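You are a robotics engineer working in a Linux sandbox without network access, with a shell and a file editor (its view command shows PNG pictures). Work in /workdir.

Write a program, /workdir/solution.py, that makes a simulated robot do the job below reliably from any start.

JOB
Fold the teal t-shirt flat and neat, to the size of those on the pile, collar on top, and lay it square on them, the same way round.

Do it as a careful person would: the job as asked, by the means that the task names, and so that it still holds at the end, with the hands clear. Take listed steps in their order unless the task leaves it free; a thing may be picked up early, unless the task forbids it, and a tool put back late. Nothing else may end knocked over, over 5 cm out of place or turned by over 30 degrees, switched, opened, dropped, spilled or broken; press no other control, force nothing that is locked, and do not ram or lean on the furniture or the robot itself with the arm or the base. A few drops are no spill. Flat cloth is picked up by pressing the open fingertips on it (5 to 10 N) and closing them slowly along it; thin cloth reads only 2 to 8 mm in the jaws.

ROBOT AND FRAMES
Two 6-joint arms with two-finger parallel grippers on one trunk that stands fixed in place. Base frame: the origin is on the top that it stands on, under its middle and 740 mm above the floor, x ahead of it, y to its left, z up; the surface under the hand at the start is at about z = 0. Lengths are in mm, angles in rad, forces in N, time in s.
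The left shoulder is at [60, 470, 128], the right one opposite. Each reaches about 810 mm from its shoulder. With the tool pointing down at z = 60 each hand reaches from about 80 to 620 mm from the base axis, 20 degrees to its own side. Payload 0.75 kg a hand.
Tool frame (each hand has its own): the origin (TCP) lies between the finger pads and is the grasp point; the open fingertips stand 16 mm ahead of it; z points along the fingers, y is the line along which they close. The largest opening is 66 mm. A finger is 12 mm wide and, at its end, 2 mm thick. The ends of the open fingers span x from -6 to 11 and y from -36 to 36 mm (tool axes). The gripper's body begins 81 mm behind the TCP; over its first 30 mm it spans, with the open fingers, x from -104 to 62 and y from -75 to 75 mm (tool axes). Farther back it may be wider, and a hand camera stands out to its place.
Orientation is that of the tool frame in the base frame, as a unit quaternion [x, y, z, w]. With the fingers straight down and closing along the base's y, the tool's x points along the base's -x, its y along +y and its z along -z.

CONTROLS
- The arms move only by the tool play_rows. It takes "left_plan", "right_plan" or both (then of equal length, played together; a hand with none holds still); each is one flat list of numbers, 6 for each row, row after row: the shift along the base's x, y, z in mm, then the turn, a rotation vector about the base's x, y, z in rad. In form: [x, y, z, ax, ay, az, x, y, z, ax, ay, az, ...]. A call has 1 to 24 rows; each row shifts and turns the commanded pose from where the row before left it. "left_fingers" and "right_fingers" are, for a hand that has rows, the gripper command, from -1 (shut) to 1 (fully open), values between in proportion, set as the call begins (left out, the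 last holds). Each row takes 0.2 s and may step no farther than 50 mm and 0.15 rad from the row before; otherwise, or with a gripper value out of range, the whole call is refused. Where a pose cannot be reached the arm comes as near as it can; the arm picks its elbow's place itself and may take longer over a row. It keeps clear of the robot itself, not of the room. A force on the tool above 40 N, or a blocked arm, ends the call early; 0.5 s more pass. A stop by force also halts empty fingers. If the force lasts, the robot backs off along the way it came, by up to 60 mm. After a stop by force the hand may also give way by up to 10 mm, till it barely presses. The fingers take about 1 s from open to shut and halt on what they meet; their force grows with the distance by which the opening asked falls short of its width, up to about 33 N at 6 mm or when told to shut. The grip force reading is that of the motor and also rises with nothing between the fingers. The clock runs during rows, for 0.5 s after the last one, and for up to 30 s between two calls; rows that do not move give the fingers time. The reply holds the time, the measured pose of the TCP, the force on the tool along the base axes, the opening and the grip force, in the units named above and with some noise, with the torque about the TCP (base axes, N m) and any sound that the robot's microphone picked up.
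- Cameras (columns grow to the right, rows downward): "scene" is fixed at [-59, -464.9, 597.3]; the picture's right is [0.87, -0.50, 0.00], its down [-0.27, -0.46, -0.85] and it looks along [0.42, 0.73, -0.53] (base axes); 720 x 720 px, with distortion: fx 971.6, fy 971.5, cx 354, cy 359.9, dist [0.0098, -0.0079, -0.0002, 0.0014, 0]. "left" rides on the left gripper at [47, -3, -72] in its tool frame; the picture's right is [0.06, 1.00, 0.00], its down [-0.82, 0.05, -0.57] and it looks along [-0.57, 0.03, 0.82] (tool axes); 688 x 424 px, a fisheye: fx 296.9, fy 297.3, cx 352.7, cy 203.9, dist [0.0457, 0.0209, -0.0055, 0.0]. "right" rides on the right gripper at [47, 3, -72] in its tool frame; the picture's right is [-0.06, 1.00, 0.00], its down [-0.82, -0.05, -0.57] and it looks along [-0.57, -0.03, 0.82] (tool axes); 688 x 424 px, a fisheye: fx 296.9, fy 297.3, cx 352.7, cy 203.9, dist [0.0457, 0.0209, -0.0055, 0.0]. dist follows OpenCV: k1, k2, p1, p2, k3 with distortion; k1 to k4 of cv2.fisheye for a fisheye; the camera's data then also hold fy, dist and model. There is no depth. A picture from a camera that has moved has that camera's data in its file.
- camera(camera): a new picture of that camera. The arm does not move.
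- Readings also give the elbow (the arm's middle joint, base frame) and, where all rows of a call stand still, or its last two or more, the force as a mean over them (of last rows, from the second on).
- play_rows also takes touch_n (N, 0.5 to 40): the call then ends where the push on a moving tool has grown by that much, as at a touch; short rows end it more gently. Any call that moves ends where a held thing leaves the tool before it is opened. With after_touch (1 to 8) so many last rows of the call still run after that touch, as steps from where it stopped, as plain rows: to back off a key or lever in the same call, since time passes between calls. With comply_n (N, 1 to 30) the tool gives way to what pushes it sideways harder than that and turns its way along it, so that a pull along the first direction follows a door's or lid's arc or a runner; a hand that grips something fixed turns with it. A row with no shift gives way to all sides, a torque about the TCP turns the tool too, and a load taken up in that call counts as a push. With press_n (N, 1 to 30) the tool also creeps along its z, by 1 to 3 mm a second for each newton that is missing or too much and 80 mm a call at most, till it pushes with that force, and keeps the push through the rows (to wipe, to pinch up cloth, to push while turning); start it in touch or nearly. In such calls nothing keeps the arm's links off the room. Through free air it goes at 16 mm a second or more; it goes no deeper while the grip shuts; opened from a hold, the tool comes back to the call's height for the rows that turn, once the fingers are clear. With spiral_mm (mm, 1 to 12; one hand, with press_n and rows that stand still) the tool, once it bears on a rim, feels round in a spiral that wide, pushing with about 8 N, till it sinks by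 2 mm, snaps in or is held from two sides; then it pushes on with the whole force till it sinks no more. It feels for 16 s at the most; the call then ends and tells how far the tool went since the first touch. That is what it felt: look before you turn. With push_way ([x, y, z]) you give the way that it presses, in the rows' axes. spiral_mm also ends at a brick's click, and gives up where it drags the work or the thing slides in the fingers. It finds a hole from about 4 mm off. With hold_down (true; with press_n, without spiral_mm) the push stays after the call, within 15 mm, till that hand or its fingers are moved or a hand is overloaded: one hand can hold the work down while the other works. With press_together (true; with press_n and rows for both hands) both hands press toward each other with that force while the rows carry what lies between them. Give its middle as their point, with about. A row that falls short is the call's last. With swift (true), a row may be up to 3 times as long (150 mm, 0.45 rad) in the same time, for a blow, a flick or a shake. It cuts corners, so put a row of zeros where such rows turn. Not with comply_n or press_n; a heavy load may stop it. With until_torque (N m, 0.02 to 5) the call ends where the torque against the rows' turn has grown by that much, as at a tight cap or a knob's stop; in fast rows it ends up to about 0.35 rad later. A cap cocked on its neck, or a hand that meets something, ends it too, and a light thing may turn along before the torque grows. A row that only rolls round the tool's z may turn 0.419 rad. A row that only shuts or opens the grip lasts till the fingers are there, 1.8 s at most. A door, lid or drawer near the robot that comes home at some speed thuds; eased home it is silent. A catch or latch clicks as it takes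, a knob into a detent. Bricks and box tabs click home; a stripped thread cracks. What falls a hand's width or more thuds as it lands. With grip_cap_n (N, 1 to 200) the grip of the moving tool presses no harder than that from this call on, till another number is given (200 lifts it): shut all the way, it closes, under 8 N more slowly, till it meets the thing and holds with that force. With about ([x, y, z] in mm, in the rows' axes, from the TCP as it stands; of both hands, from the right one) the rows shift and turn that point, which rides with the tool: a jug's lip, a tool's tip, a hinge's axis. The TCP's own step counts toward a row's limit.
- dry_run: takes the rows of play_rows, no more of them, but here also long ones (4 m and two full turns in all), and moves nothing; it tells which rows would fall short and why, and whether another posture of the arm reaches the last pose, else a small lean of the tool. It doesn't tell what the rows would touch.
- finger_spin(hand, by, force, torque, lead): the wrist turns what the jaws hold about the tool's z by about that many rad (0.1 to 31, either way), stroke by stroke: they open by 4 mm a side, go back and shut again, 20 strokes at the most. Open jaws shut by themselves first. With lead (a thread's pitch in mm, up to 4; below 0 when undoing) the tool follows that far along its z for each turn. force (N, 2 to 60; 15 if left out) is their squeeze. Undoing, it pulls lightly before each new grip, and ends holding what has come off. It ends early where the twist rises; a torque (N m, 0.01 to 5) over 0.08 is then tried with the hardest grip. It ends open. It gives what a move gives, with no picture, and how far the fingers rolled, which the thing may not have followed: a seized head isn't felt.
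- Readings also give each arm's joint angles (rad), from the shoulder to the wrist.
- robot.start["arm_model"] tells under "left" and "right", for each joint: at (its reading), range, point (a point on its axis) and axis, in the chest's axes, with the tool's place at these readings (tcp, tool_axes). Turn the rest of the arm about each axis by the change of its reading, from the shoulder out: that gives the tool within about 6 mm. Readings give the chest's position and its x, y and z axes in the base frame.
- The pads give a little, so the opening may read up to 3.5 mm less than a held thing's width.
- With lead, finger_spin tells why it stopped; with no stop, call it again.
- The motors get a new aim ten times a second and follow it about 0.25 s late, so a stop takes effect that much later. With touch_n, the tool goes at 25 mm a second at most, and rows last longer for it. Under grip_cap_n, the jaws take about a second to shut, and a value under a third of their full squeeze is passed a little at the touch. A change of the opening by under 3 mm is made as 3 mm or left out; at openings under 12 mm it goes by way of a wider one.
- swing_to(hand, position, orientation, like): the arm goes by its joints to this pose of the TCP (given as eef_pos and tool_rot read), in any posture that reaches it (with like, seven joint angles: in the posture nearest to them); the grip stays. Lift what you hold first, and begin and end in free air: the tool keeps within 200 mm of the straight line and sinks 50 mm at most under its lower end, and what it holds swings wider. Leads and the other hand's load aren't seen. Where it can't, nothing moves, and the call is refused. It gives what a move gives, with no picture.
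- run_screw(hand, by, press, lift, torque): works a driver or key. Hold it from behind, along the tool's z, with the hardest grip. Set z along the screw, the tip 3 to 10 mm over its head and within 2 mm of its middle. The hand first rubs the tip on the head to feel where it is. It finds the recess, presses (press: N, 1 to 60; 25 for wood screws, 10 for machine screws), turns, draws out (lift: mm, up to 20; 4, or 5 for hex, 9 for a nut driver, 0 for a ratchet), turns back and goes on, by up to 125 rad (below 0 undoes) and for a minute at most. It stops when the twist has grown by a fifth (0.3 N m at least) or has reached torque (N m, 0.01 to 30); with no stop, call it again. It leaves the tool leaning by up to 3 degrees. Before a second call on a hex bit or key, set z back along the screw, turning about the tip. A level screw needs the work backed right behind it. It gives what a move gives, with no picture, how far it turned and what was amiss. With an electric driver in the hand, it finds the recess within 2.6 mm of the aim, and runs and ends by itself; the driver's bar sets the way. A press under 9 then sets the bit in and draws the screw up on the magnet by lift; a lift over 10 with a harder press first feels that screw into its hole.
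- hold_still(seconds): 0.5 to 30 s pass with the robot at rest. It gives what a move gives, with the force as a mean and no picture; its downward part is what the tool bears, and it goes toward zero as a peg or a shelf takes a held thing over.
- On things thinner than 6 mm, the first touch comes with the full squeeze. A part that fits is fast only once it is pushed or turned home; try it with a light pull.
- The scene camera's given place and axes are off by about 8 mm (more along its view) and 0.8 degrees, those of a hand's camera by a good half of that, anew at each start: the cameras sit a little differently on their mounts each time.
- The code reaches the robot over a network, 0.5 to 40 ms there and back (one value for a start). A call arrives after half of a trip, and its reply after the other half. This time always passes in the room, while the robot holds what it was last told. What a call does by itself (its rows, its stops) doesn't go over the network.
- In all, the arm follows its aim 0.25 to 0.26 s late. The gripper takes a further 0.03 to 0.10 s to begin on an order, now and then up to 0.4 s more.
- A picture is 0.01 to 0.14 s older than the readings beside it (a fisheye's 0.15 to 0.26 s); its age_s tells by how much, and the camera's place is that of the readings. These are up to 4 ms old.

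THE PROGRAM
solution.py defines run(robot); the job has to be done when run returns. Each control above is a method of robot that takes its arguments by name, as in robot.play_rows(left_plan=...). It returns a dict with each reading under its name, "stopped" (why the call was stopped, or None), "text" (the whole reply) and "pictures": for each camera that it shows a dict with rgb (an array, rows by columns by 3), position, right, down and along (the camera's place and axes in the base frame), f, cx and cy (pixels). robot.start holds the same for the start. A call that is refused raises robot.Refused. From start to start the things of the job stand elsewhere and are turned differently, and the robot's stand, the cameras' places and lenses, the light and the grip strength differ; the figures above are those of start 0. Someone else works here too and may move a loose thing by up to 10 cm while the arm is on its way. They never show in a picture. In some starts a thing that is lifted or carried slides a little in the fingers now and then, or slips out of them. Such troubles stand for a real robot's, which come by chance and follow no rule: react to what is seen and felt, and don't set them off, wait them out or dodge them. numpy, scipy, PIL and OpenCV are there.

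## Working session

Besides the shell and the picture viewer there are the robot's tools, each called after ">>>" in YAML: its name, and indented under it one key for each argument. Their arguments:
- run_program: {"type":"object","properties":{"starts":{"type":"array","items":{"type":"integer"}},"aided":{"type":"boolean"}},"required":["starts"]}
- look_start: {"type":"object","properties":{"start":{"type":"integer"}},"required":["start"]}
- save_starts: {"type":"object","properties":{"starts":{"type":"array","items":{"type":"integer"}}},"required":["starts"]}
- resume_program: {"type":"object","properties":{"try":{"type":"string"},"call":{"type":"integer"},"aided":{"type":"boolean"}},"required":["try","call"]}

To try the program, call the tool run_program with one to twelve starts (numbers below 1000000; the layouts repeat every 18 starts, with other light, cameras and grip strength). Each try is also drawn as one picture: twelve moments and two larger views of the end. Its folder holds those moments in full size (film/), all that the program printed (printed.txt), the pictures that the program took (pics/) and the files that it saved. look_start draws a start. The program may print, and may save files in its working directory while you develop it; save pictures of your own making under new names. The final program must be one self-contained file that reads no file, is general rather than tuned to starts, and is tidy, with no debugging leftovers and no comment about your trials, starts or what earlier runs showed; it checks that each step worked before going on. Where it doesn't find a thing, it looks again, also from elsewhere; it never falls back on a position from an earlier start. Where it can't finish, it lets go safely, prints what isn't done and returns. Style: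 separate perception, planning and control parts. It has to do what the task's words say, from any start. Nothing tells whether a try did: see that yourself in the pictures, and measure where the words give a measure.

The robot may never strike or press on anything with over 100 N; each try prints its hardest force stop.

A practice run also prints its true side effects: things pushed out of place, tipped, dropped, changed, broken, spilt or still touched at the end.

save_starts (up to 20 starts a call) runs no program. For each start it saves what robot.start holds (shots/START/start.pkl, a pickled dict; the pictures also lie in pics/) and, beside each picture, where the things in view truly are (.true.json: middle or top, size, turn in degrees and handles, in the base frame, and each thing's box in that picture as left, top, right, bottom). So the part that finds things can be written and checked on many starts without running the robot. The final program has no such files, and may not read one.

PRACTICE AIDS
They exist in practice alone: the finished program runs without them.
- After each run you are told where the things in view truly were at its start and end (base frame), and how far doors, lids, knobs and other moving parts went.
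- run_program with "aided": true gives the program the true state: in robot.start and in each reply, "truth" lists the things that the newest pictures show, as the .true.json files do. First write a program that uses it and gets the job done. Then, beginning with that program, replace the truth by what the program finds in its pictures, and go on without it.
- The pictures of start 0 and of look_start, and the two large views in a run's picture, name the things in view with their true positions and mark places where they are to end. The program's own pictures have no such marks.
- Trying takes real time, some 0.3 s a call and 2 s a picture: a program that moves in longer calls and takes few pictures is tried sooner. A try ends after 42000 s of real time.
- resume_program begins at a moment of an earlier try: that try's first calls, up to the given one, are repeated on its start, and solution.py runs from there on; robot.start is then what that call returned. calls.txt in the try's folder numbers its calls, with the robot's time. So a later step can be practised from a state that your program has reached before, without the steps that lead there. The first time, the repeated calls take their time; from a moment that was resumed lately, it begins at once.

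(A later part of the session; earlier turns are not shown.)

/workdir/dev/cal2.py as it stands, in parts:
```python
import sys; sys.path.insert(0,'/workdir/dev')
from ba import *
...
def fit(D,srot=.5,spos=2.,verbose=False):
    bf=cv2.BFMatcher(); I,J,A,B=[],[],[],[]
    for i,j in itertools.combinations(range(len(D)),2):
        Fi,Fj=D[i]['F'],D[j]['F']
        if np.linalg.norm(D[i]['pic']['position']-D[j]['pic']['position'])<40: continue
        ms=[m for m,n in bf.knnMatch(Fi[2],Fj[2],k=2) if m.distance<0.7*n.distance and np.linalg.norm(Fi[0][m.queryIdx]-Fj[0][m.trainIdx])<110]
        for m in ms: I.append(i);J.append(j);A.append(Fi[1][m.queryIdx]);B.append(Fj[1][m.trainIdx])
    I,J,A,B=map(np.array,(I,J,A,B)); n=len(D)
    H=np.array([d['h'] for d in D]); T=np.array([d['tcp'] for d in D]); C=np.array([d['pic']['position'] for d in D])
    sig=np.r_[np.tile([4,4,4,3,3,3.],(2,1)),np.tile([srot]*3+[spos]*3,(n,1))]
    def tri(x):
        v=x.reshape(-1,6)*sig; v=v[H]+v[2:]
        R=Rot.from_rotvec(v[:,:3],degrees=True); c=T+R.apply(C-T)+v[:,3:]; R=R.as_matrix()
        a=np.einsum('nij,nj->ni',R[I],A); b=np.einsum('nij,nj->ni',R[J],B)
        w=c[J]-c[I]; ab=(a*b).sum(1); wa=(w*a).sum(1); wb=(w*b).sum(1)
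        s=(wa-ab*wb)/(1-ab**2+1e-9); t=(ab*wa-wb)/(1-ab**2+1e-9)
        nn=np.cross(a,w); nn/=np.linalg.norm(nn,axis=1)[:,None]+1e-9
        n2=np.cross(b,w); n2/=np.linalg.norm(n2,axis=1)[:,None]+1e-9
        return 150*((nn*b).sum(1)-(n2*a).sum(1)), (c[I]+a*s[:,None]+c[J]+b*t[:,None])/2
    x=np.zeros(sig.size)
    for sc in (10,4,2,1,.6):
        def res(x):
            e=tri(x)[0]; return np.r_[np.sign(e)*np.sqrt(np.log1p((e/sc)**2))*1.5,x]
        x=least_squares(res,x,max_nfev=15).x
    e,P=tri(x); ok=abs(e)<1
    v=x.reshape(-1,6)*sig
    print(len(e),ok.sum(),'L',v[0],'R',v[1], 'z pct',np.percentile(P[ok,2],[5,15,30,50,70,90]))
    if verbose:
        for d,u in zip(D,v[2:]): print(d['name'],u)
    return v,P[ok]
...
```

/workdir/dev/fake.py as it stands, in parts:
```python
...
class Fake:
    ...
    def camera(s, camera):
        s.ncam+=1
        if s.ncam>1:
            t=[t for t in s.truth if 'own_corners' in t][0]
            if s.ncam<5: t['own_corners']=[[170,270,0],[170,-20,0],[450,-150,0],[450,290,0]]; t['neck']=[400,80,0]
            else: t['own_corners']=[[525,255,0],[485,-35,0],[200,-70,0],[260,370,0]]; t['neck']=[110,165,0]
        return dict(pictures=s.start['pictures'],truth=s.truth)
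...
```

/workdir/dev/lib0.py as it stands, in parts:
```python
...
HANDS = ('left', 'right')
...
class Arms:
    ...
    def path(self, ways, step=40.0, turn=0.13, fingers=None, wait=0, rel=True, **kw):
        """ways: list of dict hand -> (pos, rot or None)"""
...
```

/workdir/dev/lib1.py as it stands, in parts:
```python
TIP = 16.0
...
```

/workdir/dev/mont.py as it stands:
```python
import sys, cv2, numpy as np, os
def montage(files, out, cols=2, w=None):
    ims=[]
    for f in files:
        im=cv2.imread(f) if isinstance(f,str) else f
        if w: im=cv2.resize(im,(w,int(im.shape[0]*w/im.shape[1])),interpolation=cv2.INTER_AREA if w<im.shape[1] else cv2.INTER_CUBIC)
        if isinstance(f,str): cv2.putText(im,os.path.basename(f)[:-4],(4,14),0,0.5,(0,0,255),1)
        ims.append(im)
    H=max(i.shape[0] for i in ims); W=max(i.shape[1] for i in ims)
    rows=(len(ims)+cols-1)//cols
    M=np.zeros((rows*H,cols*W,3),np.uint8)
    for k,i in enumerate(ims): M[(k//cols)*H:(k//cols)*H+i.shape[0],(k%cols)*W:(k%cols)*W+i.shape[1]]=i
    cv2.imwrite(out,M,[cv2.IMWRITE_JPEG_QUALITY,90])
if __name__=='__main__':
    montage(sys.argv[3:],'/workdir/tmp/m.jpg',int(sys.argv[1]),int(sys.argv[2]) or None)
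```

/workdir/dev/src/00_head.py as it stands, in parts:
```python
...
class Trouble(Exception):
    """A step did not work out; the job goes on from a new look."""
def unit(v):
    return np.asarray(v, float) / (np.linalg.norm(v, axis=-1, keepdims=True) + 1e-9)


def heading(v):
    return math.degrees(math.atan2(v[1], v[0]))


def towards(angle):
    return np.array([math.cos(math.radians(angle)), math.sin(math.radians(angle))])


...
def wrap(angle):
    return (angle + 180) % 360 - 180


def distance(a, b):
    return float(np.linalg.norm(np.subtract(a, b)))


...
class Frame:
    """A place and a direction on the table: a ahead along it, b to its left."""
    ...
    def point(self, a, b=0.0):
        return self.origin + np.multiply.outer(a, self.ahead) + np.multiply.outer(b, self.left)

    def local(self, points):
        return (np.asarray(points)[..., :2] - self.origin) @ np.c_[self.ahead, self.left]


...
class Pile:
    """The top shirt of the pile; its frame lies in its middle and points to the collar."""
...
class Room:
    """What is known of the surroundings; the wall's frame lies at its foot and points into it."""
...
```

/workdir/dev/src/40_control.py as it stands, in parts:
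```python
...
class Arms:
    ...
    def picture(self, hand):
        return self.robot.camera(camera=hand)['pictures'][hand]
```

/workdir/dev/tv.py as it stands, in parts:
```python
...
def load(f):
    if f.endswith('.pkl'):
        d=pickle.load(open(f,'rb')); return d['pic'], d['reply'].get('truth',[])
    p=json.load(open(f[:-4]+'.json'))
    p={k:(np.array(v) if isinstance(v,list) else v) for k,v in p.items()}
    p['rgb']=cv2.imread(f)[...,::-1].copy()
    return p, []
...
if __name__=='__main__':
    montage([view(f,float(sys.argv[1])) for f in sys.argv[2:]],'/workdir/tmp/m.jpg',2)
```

```bash
cd /workdir; python3 - <<'E'
import sys,json,glob; sys.path.insert(0,'dev')
from tv import *
np.set_printoptions(suppress=True,precision=2,linewidth=150)
ims=[]
for s in (0,5,8,13):
  for h in HANDS:
    G=[]
    for i in (0,1,3,10):
        pic,_=load(f'runs/006_start{s}/c_{h}_{i:02d}.pkl'); g=cv2.GaussianBlur(pic['rgb'].max(2).astype(np.float32),(0,0),.7)
        G.append(g/np.median(g[20:260,270:440]))
    ims.append(np.clip(np.max(G,0)*200,0,255).astype(np.uint8)[...,None].repeat(3,2))
montage(ims,'tmp/m.jpg',4,450)
# colour stats
for s in range(18):
    st=pickle.load(open(f'shots/{s}/start.pkl','rb'))
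    for h in HANDS:
        im=st['pictures'][h]['rgb'].astype(float)+1; t=(im[...,1]-im[...,0])/(im[...,1]+im[...,0])
        m=(t>.2)&(im[...,1]>50)
        tab=np.median(im[20:200,280:430].reshape(-1,3),0)
        if m.sum()>500: print(s,h[0],tab.astype(int),np.median(im[m],0).astype(int),np.percentile(t[m],[10,50,90]),end=' | ')
    print()
E
```

```text
0 l [210 202 173] [ 65 143 136] [0.29 0.38 0.43] | 0 r [256 256 214] [ 75 177 164] [0.3  0.42 0.46] | 
1 l [184 173 144] [ 80 160 151] [0.25 0.34 0.38] | 1 r [162 155 137] [ 59 126 126] [0.27 0.36 0.4 ] | 
2 l [158 155 141] [ 53 134 134] [0.32 0.44 0.49] | 2 r [170 161 142] [ 64 139 132] [0.28 0.38 0.41] | 
3 l [235 200 185] [ 86 180 189] [0.27 0.37 0.41] | 3 r [210 188 169] [ 69 157 153] [0.31 0.39 0.44] | 
4 l [194 184 171] [ 60 155 157] [0.32 0.44 0.5 ] | 4 r [211 219 190] [ 62 183 180] [0.4  0.5  0.53] | 
5 l [139 140 125] [ 64 130 140] [0.26 0.33 0.38] | 5 r [117 123 110] [ 52 125 139] [0.29 0.39 0.5 ] | 
6 l [179 172 142] [ 58 134 135] [0.28 0.4  0.45] | 6 r [188 165 150] [ 48 108 111] [0.29 0.39 0.45] | 
7 l [213 207 179] [ 80 168 163] [0.27 0.35 0.4 ] | 7 r [202 178 157] [ 70 138 141] [0.27 0.33 0.35] | 
8 l [183 155 141] [ 69 118 109] [0.22 0.29 0.33] | 
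9 l [197 178 159] [ 63 142 135] [0.29 0.39 0.44] | 9 r [180 186 159] [ 58 152 137] [0.35 0.46 0.5 ] | 
10 l [209 194 193] [ 77 161 164] [0.27 0.36 0.4 ] | 10 r [212 187 183] [ 69 150 150] [0.27 0.37 0.4 ] | 
11 l [165 156 137] [ 68 145 141] [0.25 0.36 0.39] | 11 r [142 145 146] [ 58 139 150] [0.31 0.42 0.46] | 
12 l [227 206 185] [ 77 163 174] [0.26 0.36 0.4 ] | 12 r [208 197 174] [ 69 150 168] [0.28 0.38 0.42] | 
13 l [211 206 168] [ 72 158 157] [0.28 0.38 0.42] | 13 r [195 188 146] [ 46 116 112] [0.29 0.44 0.49] | 
14 l [157 143 116] [ 71 140 133] [0.25 0.33 0.38] | 14 r [179 152 115] [ 72 132 112] [0.25 0.3  0.34] | 
15 l [168 171 143] [ 65 138 127] [0.29 0.37 0.4 ] | 15 r [157 148 141] [ 52 111 120] [0.28 0.37 0.42] | 
16 l [148 153 138] [ 45 107 106] [0.32 0.42 0.46] | 16 r [184 180 151] [ 44 103 100] [0.32 0.41 0.46] | 
17 l [204 194 172] [ 60 146 141] [0.33 0.42 0.49] | 
```

View /workdir/tmp/m.jpg

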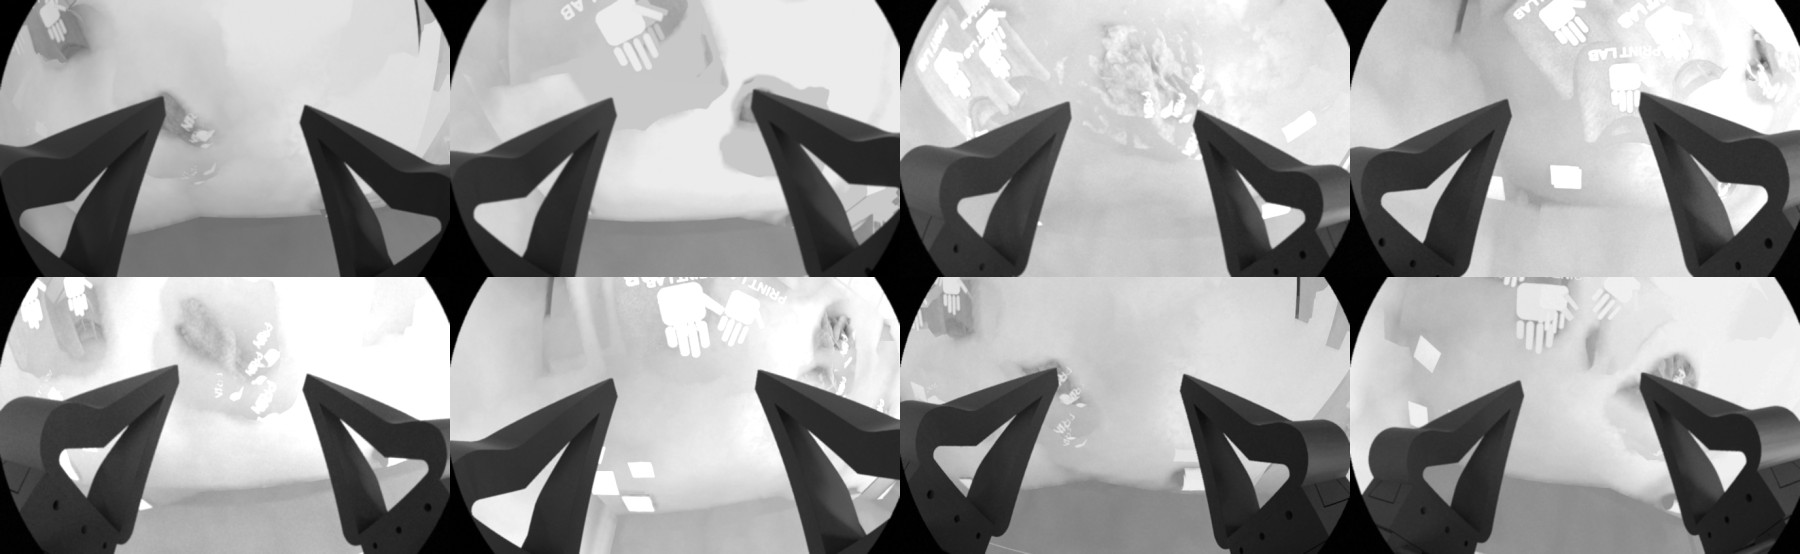

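```bash
cd /workdir/dev/src
cat > 10_cameras.py <<'E'

# ---------------------------------------------------------------- perception: cameras

FINGER_CORNERS = np.array([[6.0, -33.5, TIP], [6.0, 33.5, TIP]])  # of the open fingers, in tool axes
LENS_RADIUS = 330.0  # px
CLOTH = 0.17  # the shirt's teal lies about 0.4 above the table's


@dataclass
class View:
    """A hand camera's picture, with the camera's pose and the tool's."""
    hand: str
    rgb: np.ndarray
    position: np.ndarray
    axes: np.ndarray
    lens: dict
    tcp: np.ndarray
    tool: Rot
    clear: np.ndarray = None

    @classmethod
    def of(cls, hand, picture, tcp, tool):
        lens = {k: picture[k] for k in ('f', 'fy', 'cx', 'cy', 'dist')}
        axes = np.array([picture[k] for k in ('right', 'down', 'along')])
        return cls(hand, picture['rgb'], np.array(picture['position']), axes, lens, tcp, tool)

    def pixels(self, points):
        x, y, z = np.moveaxis((points - self.position) @ self.axes.T, -1, 0)
        out = np.hypot(x, y) + 1e-9
        angle = np.minimum(np.arctan2(out, z), 1.4)
        scale = angle * np.polyval(np.r_[self.lens['dist'][::-1], 1], angle ** 2) / out
        return np.stack([self.lens['f'] * x * scale + self.lens['cx'], self.lens['fy'] * y * scale + self.lens['cy']], -1)

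    def sample(self, image, points):
        uv = self.pixels(points).astype(np.float32)
        return cv2.remap(image, uv[..., 0], uv[..., 1], cv2.INTER_LINEAR)

    def corrected(self, turn, shift):
        """The view with the tool turned about its TCP and shifted."""
        return replace(self, position=self.tcp + shift + turn.apply(self.position - self.tcp),
                       axes=turn.apply(self.axes), tcp=self.tcp + shift, tool=turn * self.tool)


@dataclass
class Mount:
    """How a camera sits on its hand: its shift in tool axes, the pixels that the fingers leave free, its tint."""
    shift: np.ndarray
    clear: np.ndarray
    tint: float

    def fitted(self, view):
        return replace(view, position=view.position + view.tool.apply(self.shift), clear=self.clear)


def tealness(rgb):
    red, green = rgb[..., 0].astype(np.float32), rgb[..., 1].astype(np.float32)
    return (green - red) / (green + red + 15)


def find_mount(views):
    """Measures the mount by the fingertips: they are what stays dark in all views of one camera."""
    first = views[0]
    greens = [cv2.GaussianBlur(v.rgb[..., 1].astype(np.float32), (0, 0), 0.7) for v in views]
    light = np.max([g / np.median(g[20:260, 270:440]) for g in greens], 0)
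    corners = first.tcp + first.tool.apply(FINGER_CORNERS)
    row, col = np.indices(light.shape)
    clear = (np.hypot(col - first.lens['cx'], row - first.lens['cy']) < LENS_RADIUS).astype(np.uint8)
    seen = []
    for (u, v), outward in zip(first.pixels(corners), (-1, 1)):
        near = np.hypot(col - u - 10 * outward, row - v - 10) < 48
        level = np.mean(np.percentile(light[near], [12, 60]))
        labels, _ = ndimage.label(ndimage.binary_opening(near & (light < level), iterations=1))
        finger = labels == 1 + np.argmax(np.bincount(labels.ravel())[1:])
        reach = np.where(finger, -row - 0.7 * outward * col, -np.inf)
        corner = np.array(np.unravel_index(reach.argmax(), reach.shape)[::-1], float)
        seen.append(corner)
        outline = np.array([[-5, -6], [-10, 28], [38, 300], [400, 300], [400, 48], [145, 46]]) * [outward, 1] + corner
        cv2.fillPoly(clear, [outline.astype(np.int32)], 0)

    def misses(shift):
        return np.r_[(first.pixels(corners - first.tool.apply(shift)) - seen).ravel(), shift / 4]

    table = np.concatenate([tealness(v.rgb)[20:260, 270:440].ravel() for v in views])
    return Mount(least_squares(misses, np.zeros(3)).x, clear, float(np.median(table[table < 0.12])))


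def landmarks(view, height=30.0):
    """Small features of a view, as their rough places and their descriptors."""
    chart = Chart.around(Frame(np.array([250.0, 0.0]), 0.0), 720, 1000, 1.0)
    points = chart.points(height)
    grey = view.sample(cv2.cvtColor(view.rgb, cv2.COLOR_RGB2GRAY), points)
    usable = cv2.erode(view.sample(view.clear, points), np.ones((9, 9)))
    sift = cv2.SIFT_create(contrastThreshold=0.008)
    spots = list({(round(k.pt[0]), round(k.pt[1])): k for k in sift.detect(grey, usable)}.values())
    for spot in spots:
        spot.angle = 0
    spots, descriptors = sift.compute(grey, spots)
    places = chart.place(np.array([k.pt[::-1] for k in spots]).reshape(-1, 2))
    return np.c_[places, np.full(len(places), height)], descriptors


def match_landmarks(views):
    """Pairs of rays that show the same feature, with the numbers of their views."""
    found = [landmarks(v) for v in views]
    pairs = []
    for (i, (places_i, looks_i)), (j, (places_j, looks_j)) in itertools.combinations(enumerate(found), 2):
        if distance(views[i].position, views[j].position) < 50 or min(len(places_i), len(places_j)) < 2:
            continue
        for best, second in cv2.BFMatcher().knnMatch(looks_i, looks_j, k=2):
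            a, b = places_i[best.queryIdx], places_j[best.trainIdx]
            if best.distance < 0.7 * second.distance and distance(a, b) < 110:
                pairs.append((i, j, unit(a - views[i].position), unit(b - views[j].position)))
    return [np.array(column) for column in zip(*pairs)]


def adjust_views(views):
    """Finds the error of each arm's readings that makes its views agree.

    Gives hand -> (turn, shift), the corrected views and the places of the features.
    """
    pairs = match_landmarks(views)
    if not pairs or len(pairs[0]) < 40:
        raise Trouble('the views have too little in common')
    first, second, rays_a, rays_b = pairs
    owner = np.array([HANDS.index(v.hand) for v in views])
    tcp, lever = np.array([v.tcp for v in views]), np.array([v.position - v.tcp for v in views])
    spread = np.array([[4.0] * 3 + [2.0] * 3] * 2 + [[0.5] * 3 + [1.5] * 3] * len(views))

    def errors(x):
        e = x.reshape(-1, 6) * spread
        return e[:2], e[owner] + e[2:]

    def cross_rays(x):
        e = errors(x)[1]
        turn = Rot.from_rotvec(e[:, :3], degrees=True)
        eye, turn = tcp + turn.apply(lever) + e[:, 3:], turn.as_matrix()
        a, b = np.einsum('nij,nj->ni', turn[first], rays_a), np.einsum('nij,nj->ni', turn[second], rays_b)
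        base = eye[second] - eye[first]
        miss = 150 * ((unit(np.cross(a, base)) * b).sum(1) - (unit(np.cross(b, base)) * a).sum(1))
        cos = (a * b).sum(1)
        depth = ((base * a).sum(1) - cos * (base * b).sum(1)) / (1 - cos ** 2 + 1e-9)
        return miss, eye[first] + a * depth[:, None]

    def residuals(x, scale):
        miss = cross_rays(x)[0]
        return np.r_[1.5 * np.sign(miss) * np.sqrt(np.log1p((miss / scale) ** 2)), x]

    x = np.zeros(spread.size)
    for scale in (10, 4, 2, 1, 0.6):
        x = least_squares(residuals, x, args=(scale,), max_nfev=15).x
    miss, places = cross_rays(x)
    of_hands, of_views = ([(Rot.from_rotvec(e[:3], degrees=True), e[3:]) for e in part] for part in errors(x))
    return dict(zip(HANDS, of_hands)), [v.corrected(*e) for v, e in zip(views, of_views)], places[abs(miss) < 1]

E
cat > 20_maps.py <<'E'

# ---------------------------------------------------------------- perception: the table from above

@dataclass
class Chart:
    """A grid over the table; its rows run back from the frame's origin, its columns to the right."""
    frame: Frame
    shape: tuple
    cell: float

    @classmethod
    def around(cls, frame, length, width, cell):
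        shape = int(length / cell) | 1, int(width / cell) | 1
        return cls(Frame(frame.point(shape[0] // 2 * cell, shape[1] // 2 * cell), frame.angle), shape, cell)

    def place(self, index):
        return self.frame.point(-self.cell * index[..., 0], -self.cell * index[..., 1])

    def points(self, height=None):
        flat = self.place(np.moveaxis(np.indices(self.shape), 0, -1))
        return flat if height is None else np.dstack([flat, np.full(self.shape, height)])

    def sample(self, image, points):
        index = (-self.frame.local(points) / self.cell).astype(np.float32)
        values = ndimage.map_coordinates(image.astype(np.float32), np.moveaxis(index, -1, 0).reshape(2, -1), order=1)
        return values.reshape(index.shape[:-1])

    def disc(self, radius):
        size = int(2 * radius / self.cell) | 1
        return cv2.getStructuringElement(cv2.MORPH_ELLIPSE, (size, size))


@dataclass
class Map:
    """A chart filled from pictures: their colours, how teal they are, and where anything was seen."""
    chart: Chart
    rgb: np.ndarray
    teal: np.ndarray
    known: np.ndarray

    @property
    def cloth(self):
        """Cloth, with the print on it."""
        teal = (self.known & (cv2.GaussianBlur(self.teal, (0, 0), 0.7) > CLOTH)).astype(np.uint8)
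        teal = ndimage.binary_fill_holes(cv2.morphologyEx(teal, cv2.MORPH_OPEN, self.chart.disc(2.5)))
        return teal

    @property
    def ink(self):
        return self.cloth & self.known & (self.teal < CLOTH)


def hide_pile(view, room):
    """The view's clear pixels without those that the pile covers."""
    pile, clear = room.pile, view.clear.copy()
    a, b = pile.length / 2 + 14, pile.width / 2 + 14
    steps = np.linspace(-1, 1, 7)
    rim = np.concatenate([pile.frame.point(a * steps, s * b) for s in (-1, 1)] +
                         [pile.frame.point(s * a, b * steps) for s in (-1, 1)])
    box = np.concatenate([np.c_[rim, np.full(len(rim), z)] for z in (room.table, pile.top)])
    box = box[unit(box - view.position) @ view.axes[2] > 0.25]
    if len(box) > 2:
        cv2.fillConvexPoly(clear, cv2.convexHull(view.pixels(box).astype(np.int32)), 0)
    return clear


def draw_map(views, mounts, chart, height, room=None):
    """Each cell is taken from the view that sees it most steeply; with room, the pile and the wall are left out."""
    points = chart.points(height)
    rgb, teal, best = np.zeros(chart.shape + (3,), np.uint8), np.zeros(chart.shape, np.float32), np.zeros(chart.shape)
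    for view in views:
        clear = hide_pile(view, room) if room else view.clear
        steep = unit(view.position - points)[..., 2] * (view.sample(clear * 255, points) > 250)
        take = steep > best
        best[take] = steep[take]
        rgb[take] = view.sample(view.rgb, points)[take]
        teal[take] = tealness(rgb[take]) - mounts[view.hand].tint
    known = best > 0.3
    if room:
        known &= room.wall.local(points)[..., 0] < 5
    return Map(chart, rgb, teal * known, known)


def blob(mask, seed=None):
    """The connected part of mask that is largest, or that holds most of seed."""
    labels, count = ndimage.label(mask)
    sizes = np.bincount(labels[mask if seed is None else mask & seed], minlength=count + 1)
    if not sizes.any():
        raise Trouble('no cloth in view')
    return labels == sizes.argmax()


def find_wall(table_map):
    """The foot of the partition: the straight line beyond which the table's colour turns darker and bluer."""
    rgb = cv2.GaussianBlur(table_map.rgb.astype(np.float32), (0, 0), 1) + 10
    blue = np.log(rgb[..., 2]) - 2 * np.log(rgb[..., 0])
    usable = cv2.erode((table_map.known & (table_map.teal < 0.25)).astype(np.uint8), table_map.chart.disc(6))
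    ahead, along = np.meshgrid(np.arange(460.0, 720, 2), np.arange(-400.0, 450, 5), indexing='ij')
    best = (0.0, None)
    for angle in np.arange(-20, 20.1, 0.5):
        points = Frame(np.zeros(2), angle).point(ahead, along)
        value, valid = table_map.chart.sample(blue, points), table_map.chart.sample(usable, points) > 0.99
        step = (np.clip(value[5:] - value[:-5], -0.4, 0.4) * (valid[5:] & valid[:-5])).sum(1)
        if step.max() > best[0]:
            best = step.max(), Frame(towards(angle) * (ahead[step.argmax(), 0] + 5), angle)
    return best[1] if best[0] > 4 else None


def spread_of(mask, chart, frame):
    """Back, front, right and left edge of mask in frame; a side is where most of its length lies."""
    a, b = frame.local(chart.place(np.argwhere(mask))).T
    back, front = np.percentile(a, [0.3, 99.7])
    middle = (a > back + 0.2 * (front - back)) & (a < front - 0.2 * (front - back))
    right, left = np.percentile(b[middle], [1, 99]) + np.array([-0.01, 0.01]) * np.ptp(b[middle])
    return back, front, right, left


def find_print_spot(table_map):
    """Where most ink lies together, and how much of it, in square mm."""
    cell = table_map.chart.cell
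    ink = cv2.boxFilter(table_map.ink.astype(np.float32), -1, (int(130 / cell),) * 2, normalize=False)
    ink = cv2.GaussianBlur(ink, (0, 0), 15 / cell)
    return table_map.chart.place(np.array(np.unravel_index(ink.argmax(), ink.shape))), ink.max() * cell ** 2


def find_folded(top_map, top):
    """The folded shirt whose print shows whole; the print lies off its middle, away from the collar."""
    chart = top_map.chart
    spot, amount = find_print_spot(top_map)
    if amount < 1800:
        raise Trouble('no folded shirt in view')
    ink = top_map.ink & (np.linalg.norm(chart.points() - spot, axis=-1) < 95)
    cloth = top_map.cloth.astype(np.uint8)
    core = blob(cv2.morphologyEx(cloth, cv2.MORPH_OPEN, chart.disc(45)) > 0, ink)
    shirt = blob((cv2.dilate(core.astype(np.uint8), chart.disc(26)) & cloth) > 0, ink)
    points = chart.place(np.argwhere(shirt))
    middle = points.mean(0)
    rough = heading(middle - chart.place(np.argwhere(ink)).mean(0))

    def symmetry(angle):
        frame = Frame(middle, angle)
        a, b = frame.local(points[::3]).T
        return chart.sample(shirt, frame.point(a, -b)).sum()

    frame = Frame(middle, max(rough + np.arange(-20, 20.1, 0.5), key=symmetry))
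    back, front, right, left = spread_of(shirt, chart, frame)
    frame = Frame(frame.point((back + front) / 2, (right + left) / 2), frame.angle)
    look = chart.sample(ink, Chart.around(frame, front - back, left - right, LOOK_CELL).points())
    return Pile(frame, front - back, left - right, top, look)


LOOK_CELL = 2.0


def find_chest(table_map, pile):
    """Where the face of the pile's top shirt lies on this shirt, by their prints, and how well they match (0 to 1)."""
    spot, amount = find_print_spot(table_map)
    if amount < 500:
        return None, 0.0
    ink = cv2.GaussianBlur(table_map.ink.astype(np.float32), (0, 0), 2 / table_map.chart.cell)
    model = cv2.GaussianBlur(pile.look, (0, 0), 2 / LOOK_CELL)

    def match(angle):
        chart = Chart.around(Frame(spot, angle), pile.length + 200, pile.width + 140, LOOK_CELL)
        scores = cv2.matchTemplate(table_map.chart.sample(ink, chart.points()), model, cv2.TM_CCORR)
        index = np.array(np.unravel_index(scores.argmax(), scores.shape)) + np.array(model.shape) // 2
        return scores.max() / (model ** 2).sum(), Frame(chart.place(index), wrap(angle))

    rough = max(map(match, np.arange(0, 360, 6.0)), key=lambda m: m[0])[1].angle
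    score, frame = max(map(match, rough + np.arange(-5, 5.1, 1)), key=lambda m: m[0])
    return frame, float(score)


@dataclass
class Shirt:
    """The loose shirt as it lies."""
    map: Map
    mask: np.ndarray

    @classmethod
    def on(cls, table_map):
        mask = blob(table_map.cloth)
        if mask.sum() * table_map.chart.cell ** 2 < 8000:
            raise Trouble('the shirt is not in view')
        return cls(table_map, mask)

    @property
    def points(self):
        return self.map.chart.place(np.argwhere(self.mask))

    @property
    def area(self):
        return self.mask.sum() * self.map.chart.cell ** 2

    def extreme(self, direction, near=None, radius=np.inf):
        points = self.points
        if near is not None:
            points = points[np.linalg.norm(points - near, axis=1) < radius]
        if not len(points):
            raise Trouble('no cloth where a corner should be')
        reach = points @ direction
        return points[reach > reach.max() - 2].mean(0)

    def edge(self, near, outward, radius):
        """Where the line through near leaves the cloth in the direction outward."""
        line = near + np.arange(-radius, radius, 0.5)[:, None] * outward
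        inside = np.flatnonzero(self.map.chart.sample(self.mask, line) > 0.5)
        if not len(inside) or inside[-1] == len(line) - 1:
            raise Trouble('no edge where one should be')
        return line[inside[-1]]

    def lobe(self, corner, radius=30.0):
        points = self.points
        return points[np.linalg.norm(points - corner, axis=1) < radius].mean(0)

    def corners(self):
        """The sharper corners of its convex hull."""
        hull = cv2.approxPolyDP(cv2.convexHull(self.points.astype(np.float32)), 9, True)
        return hull[:, 0].astype(float)


def find_sleeve_ends(shirt):
    """In a heap the sleeves lie either side of the chest: seen from the print they are the outermost far corners."""
    corners = shirt.corners()
    chart = shirt.map.chart
    ink = cv2.morphologyEx(shirt.mask.astype(np.uint8), cv2.MORPH_CLOSE, chart.disc(5)) & (shirt.map.teal < CLOTH)
    ink = ink > 0
    if ink.sum() * chart.cell ** 2 < 60:
        return None
    chest = np.median(chart.place(np.argwhere(ink)), 0)
    side = Frame(chest, heading(shirt.points.mean(0) - chest)).local(corners)
    far = np.linalg.norm(side, axis=1) > 0.72 * np.linalg.norm(side, axis=1).max()
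    bearing = np.arctan2(side[far, 1], side[far, 0])
    return [shirt.lobe(corners[far][i]) for i in (bearing.argmin(), bearing.argmax())]


def find_shift(before, now):
    """How far the cloth in the close map now lies from where the map before has it, and the part that still differs."""
    margin = 45
    chart = now.chart
    wide = Chart(Frame(chart.frame.point(margin, margin), chart.frame.angle),
                 tuple(n + 2 * int(margin / chart.cell) for n in chart.shape), chart.cell)
    was_known = before.chart.sample(before.known, wide.points())
    was = before.chart.sample(before.cloth, wide.points()) * was_known
    cloth, bare = (now.known & now.cloth).astype(np.float32), (now.known & ~now.cloth).astype(np.float32)
    differ = cv2.matchTemplate(was, bare, cv2.TM_CCORR) + cv2.matchTemplate(was_known - was, cloth, cv2.TM_CCORR)
    differ /= np.maximum(cv2.matchTemplate(was_known, cloth + bare, cv2.TM_CCORR), 1)
    shifts = np.moveaxis(np.indices(differ.shape), 0, -1) * chart.cell - margin
    index = np.unravel_index((differ + 2e-5 * (shifts ** 2).sum(-1)).argmin(), differ.shape)
    return Frame(np.zeros(2), chart.frame.angle).point(*shifts[index]), float(differ[index])

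E
cd /workdir; cat > dev/core.py <<'E'
import glob, pickle, time, sys, os
for _f in sorted(glob.glob('/workdir/dev/src/[0-4]*.py')): exec(compile(open(_f).read(), _f, 'exec'))
sys.path.insert(0,'/workdir/dev')
from mont import montage
np.set_printoptions(suppress=True,precision=1,linewidth=170)
def show(m, pts=(), mask=None, text=''):
    T=m.rgb[...,::-1].copy()
    cs,_=cv2.findContours((m.cloth if mask is None else mask).astype(np.uint8),cv2.RETR_LIST,cv2.CHAIN_APPROX_NONE)
    if mask is not False: cv2.drawContours(T,cs,-1,(0,255,255),1)
    for p,c in pts:
        i=-m.chart.frame.local(p)/m.chart.cell; cv2.circle(T,(int(round(i[1])),int(round(i[0]))),3,c,1)
    cv2.putText(T,text,(3,T.shape[0]-6),0,.5,(0,0,255),1)
    return T
E
cat > dev/t1.py <<'E'
exec(open('/workdir/dev/core.py').read())
ims=[]
for s in (0,5,8,13):
    V=[];M={}
    for h in HANDS:
        vs=[]
        for i in (0,1,3,10):
            d=pickle.load(open(f'runs/006_start{s}/c_{h}_{i:02d}.pkl','rb')); r=d['reply']
            vs.append(View.of(h,d['pic'],np.array(r[h+'_eef_pos']),Rot.from_quat(r[h+'_tool_rot'])))
        M[h]=find_mount(vs); V+=[M[h].fitted(v) for v in vs]; print(s,h,M[h].shift,round(M[h].tint,2))
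    t=time.time(); E,V,P=adjust_views(V); print({h:(e[0].as_rotvec(degrees=True),e[1]) for h,e in E.items()},len(P),round(time.time()-t,1))
    truth={}
    for f in glob.glob(f'runs/006_start{s}/c_*00.pkl'):
        for t in pickle.load(open(f,'rb'))['reply']['truth']: truth[(t['name'],t.get('top_z'))]=t
    tp=max([t for t in truth.values() if 'folded' in t['name']],key=lambda t:t['top_z']); ts=[t for t in truth.values() if 'own_corners' in t][0]
    ch=Chart.around(Frame(np.array([330.,0]),0),860,1100,2.)
    m=draw_map(V,M,ch,50); spot,am=find_print_spot(m)
    top=np.median(P[np.linalg.norm(P[:,:2]-spot,axis=1)<70,2])
    m=draw_map(V,M,Chart.around(Frame(spot,0),400,400,1.),top); pile=find_folded(m,top)
    c=np.array(tp['corners'])[:,:2]
    print('  pile',round(am),round(top),tp['top_z'],pile.frame,round(pile.length),round(pile.width),pile.frame.local(c).round().tolist())
    ims.append(show(m,[(p,(0,0,255)) for p in c]+[(pile.frame.point(a*pile.length/2,b*pile.width/2),(255,0,0)) for a in(-1,1) for b in(-1,1)]))
    room=Room(pile=pile,table=-4); w=find_wall(draw_map(V,M,ch,room.table)); print('  wall',w); room.wall=w
    m=draw_map(V,M,ch,5,room); sh=Shirt.on(m); ends=find_sleeve_ends(sh)
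    ims.append(show(m,[(p,(255,0,0)) for p in ends]+[(p[:2],(0,0,255)) for p in ts['own_corners']]+[(w.point(0,b),(0,255,0)) for b in range(-400,500,50)]))
montage(ims,'tmp/m.jpg',4)
E
python3 dev/t1.py
```

```text
0 left [-3.8 -3.1  6.7] -0.02
0 right [-6.6 -0.7  5.8] 0.0
{'left': (array([-0.4, -0.8,  1.1]), array([-1.1, -1.8, -0. ])), 'right': (array([ 1.1, -2.4,  0.5]), array([1.1, 1.8, 0. ]))} 454 2.7
  pile 5322 53 60.0 Frame(origin=array([ 147.1, -224.7]), angle=np.float64(19.814162861558266)) 215 180 [[-124.0, -73.0], [80.0, -92.0], [77.0, 94.0], [-126.0, 67.0]]
  wall Frame(origin=array([648.4,  28.3]), angle=np.float64(2.5))
5 left [ 2.6 -3.1 -0.1] 0.0
5 right [-3.7  4.3  0.8] 0.03
{'left': (array([-2.3,  4.1,  2.8]), array([0.1, 1.6, 0.7])), 'right': (array([-1.7,  1.4,  3.1]), array([-0.1, -1.6, -0.7]))} 823 3.0
  pile 5507 45 52.0 Frame(origin=array([ 214.4, -157.5]), angle=np.float64(38.36039386969537)) 219 178 [[-118.0, -66.0], [85.0, -95.0], [91.0, 92.0], [-113.0, 74.0]]
  wall Frame(origin=array([611. ,  69.6]), angle=np.float64(6.5))
8 left [-4.2 -7.4 -1.8] -0.08
8 right [-5.9 -1.4  8.6] -0.04
{'left': (array([-0.6,  3. ,  1.4]), array([ 2. ,  4.4, -0.4])), 'right': (array([0.8, 3.1, 0.9]), array([-2. , -4.4,  0.4]))} 1027 3.5
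  pile 5021 50 54.0 Frame(origin=array([ 137.8, -182.1]), angle=np.float64(8.369456234875598)) 215 176 [[83.0, -98.0], [87.0, 88.0], [-117.0, 69.0], [-120.0, -71.0]]
  wall Frame(origin=array([576.2, 112. ]), angle=np.float64(11.0))
13 left [-2.1  4.3 -4.4] -0.01
13 right [ 2.2  0.9 -6.3] -0.02
{'left': (array([-0.1, -3.9,  0.5]), array([ 0. ,  0.1, -1. ])), 'right': (array([-1.3, -1.9, -1.2]), array([-0. , -0.1,  1. ]))} 738 3.5
  pile 5192 54 59.0 Frame(origin=array([ 143.9, -241.3]), angle=np.float64(-12.924178442927408)) 207 185 [[80.0, -99.0], [82.0, 88.0], [-122.0, 65.0], [-123.0, -75.0]]
  wall Frame(origin=array([ 605.7, -106.8]), angle=np.float64(-10.0))
```

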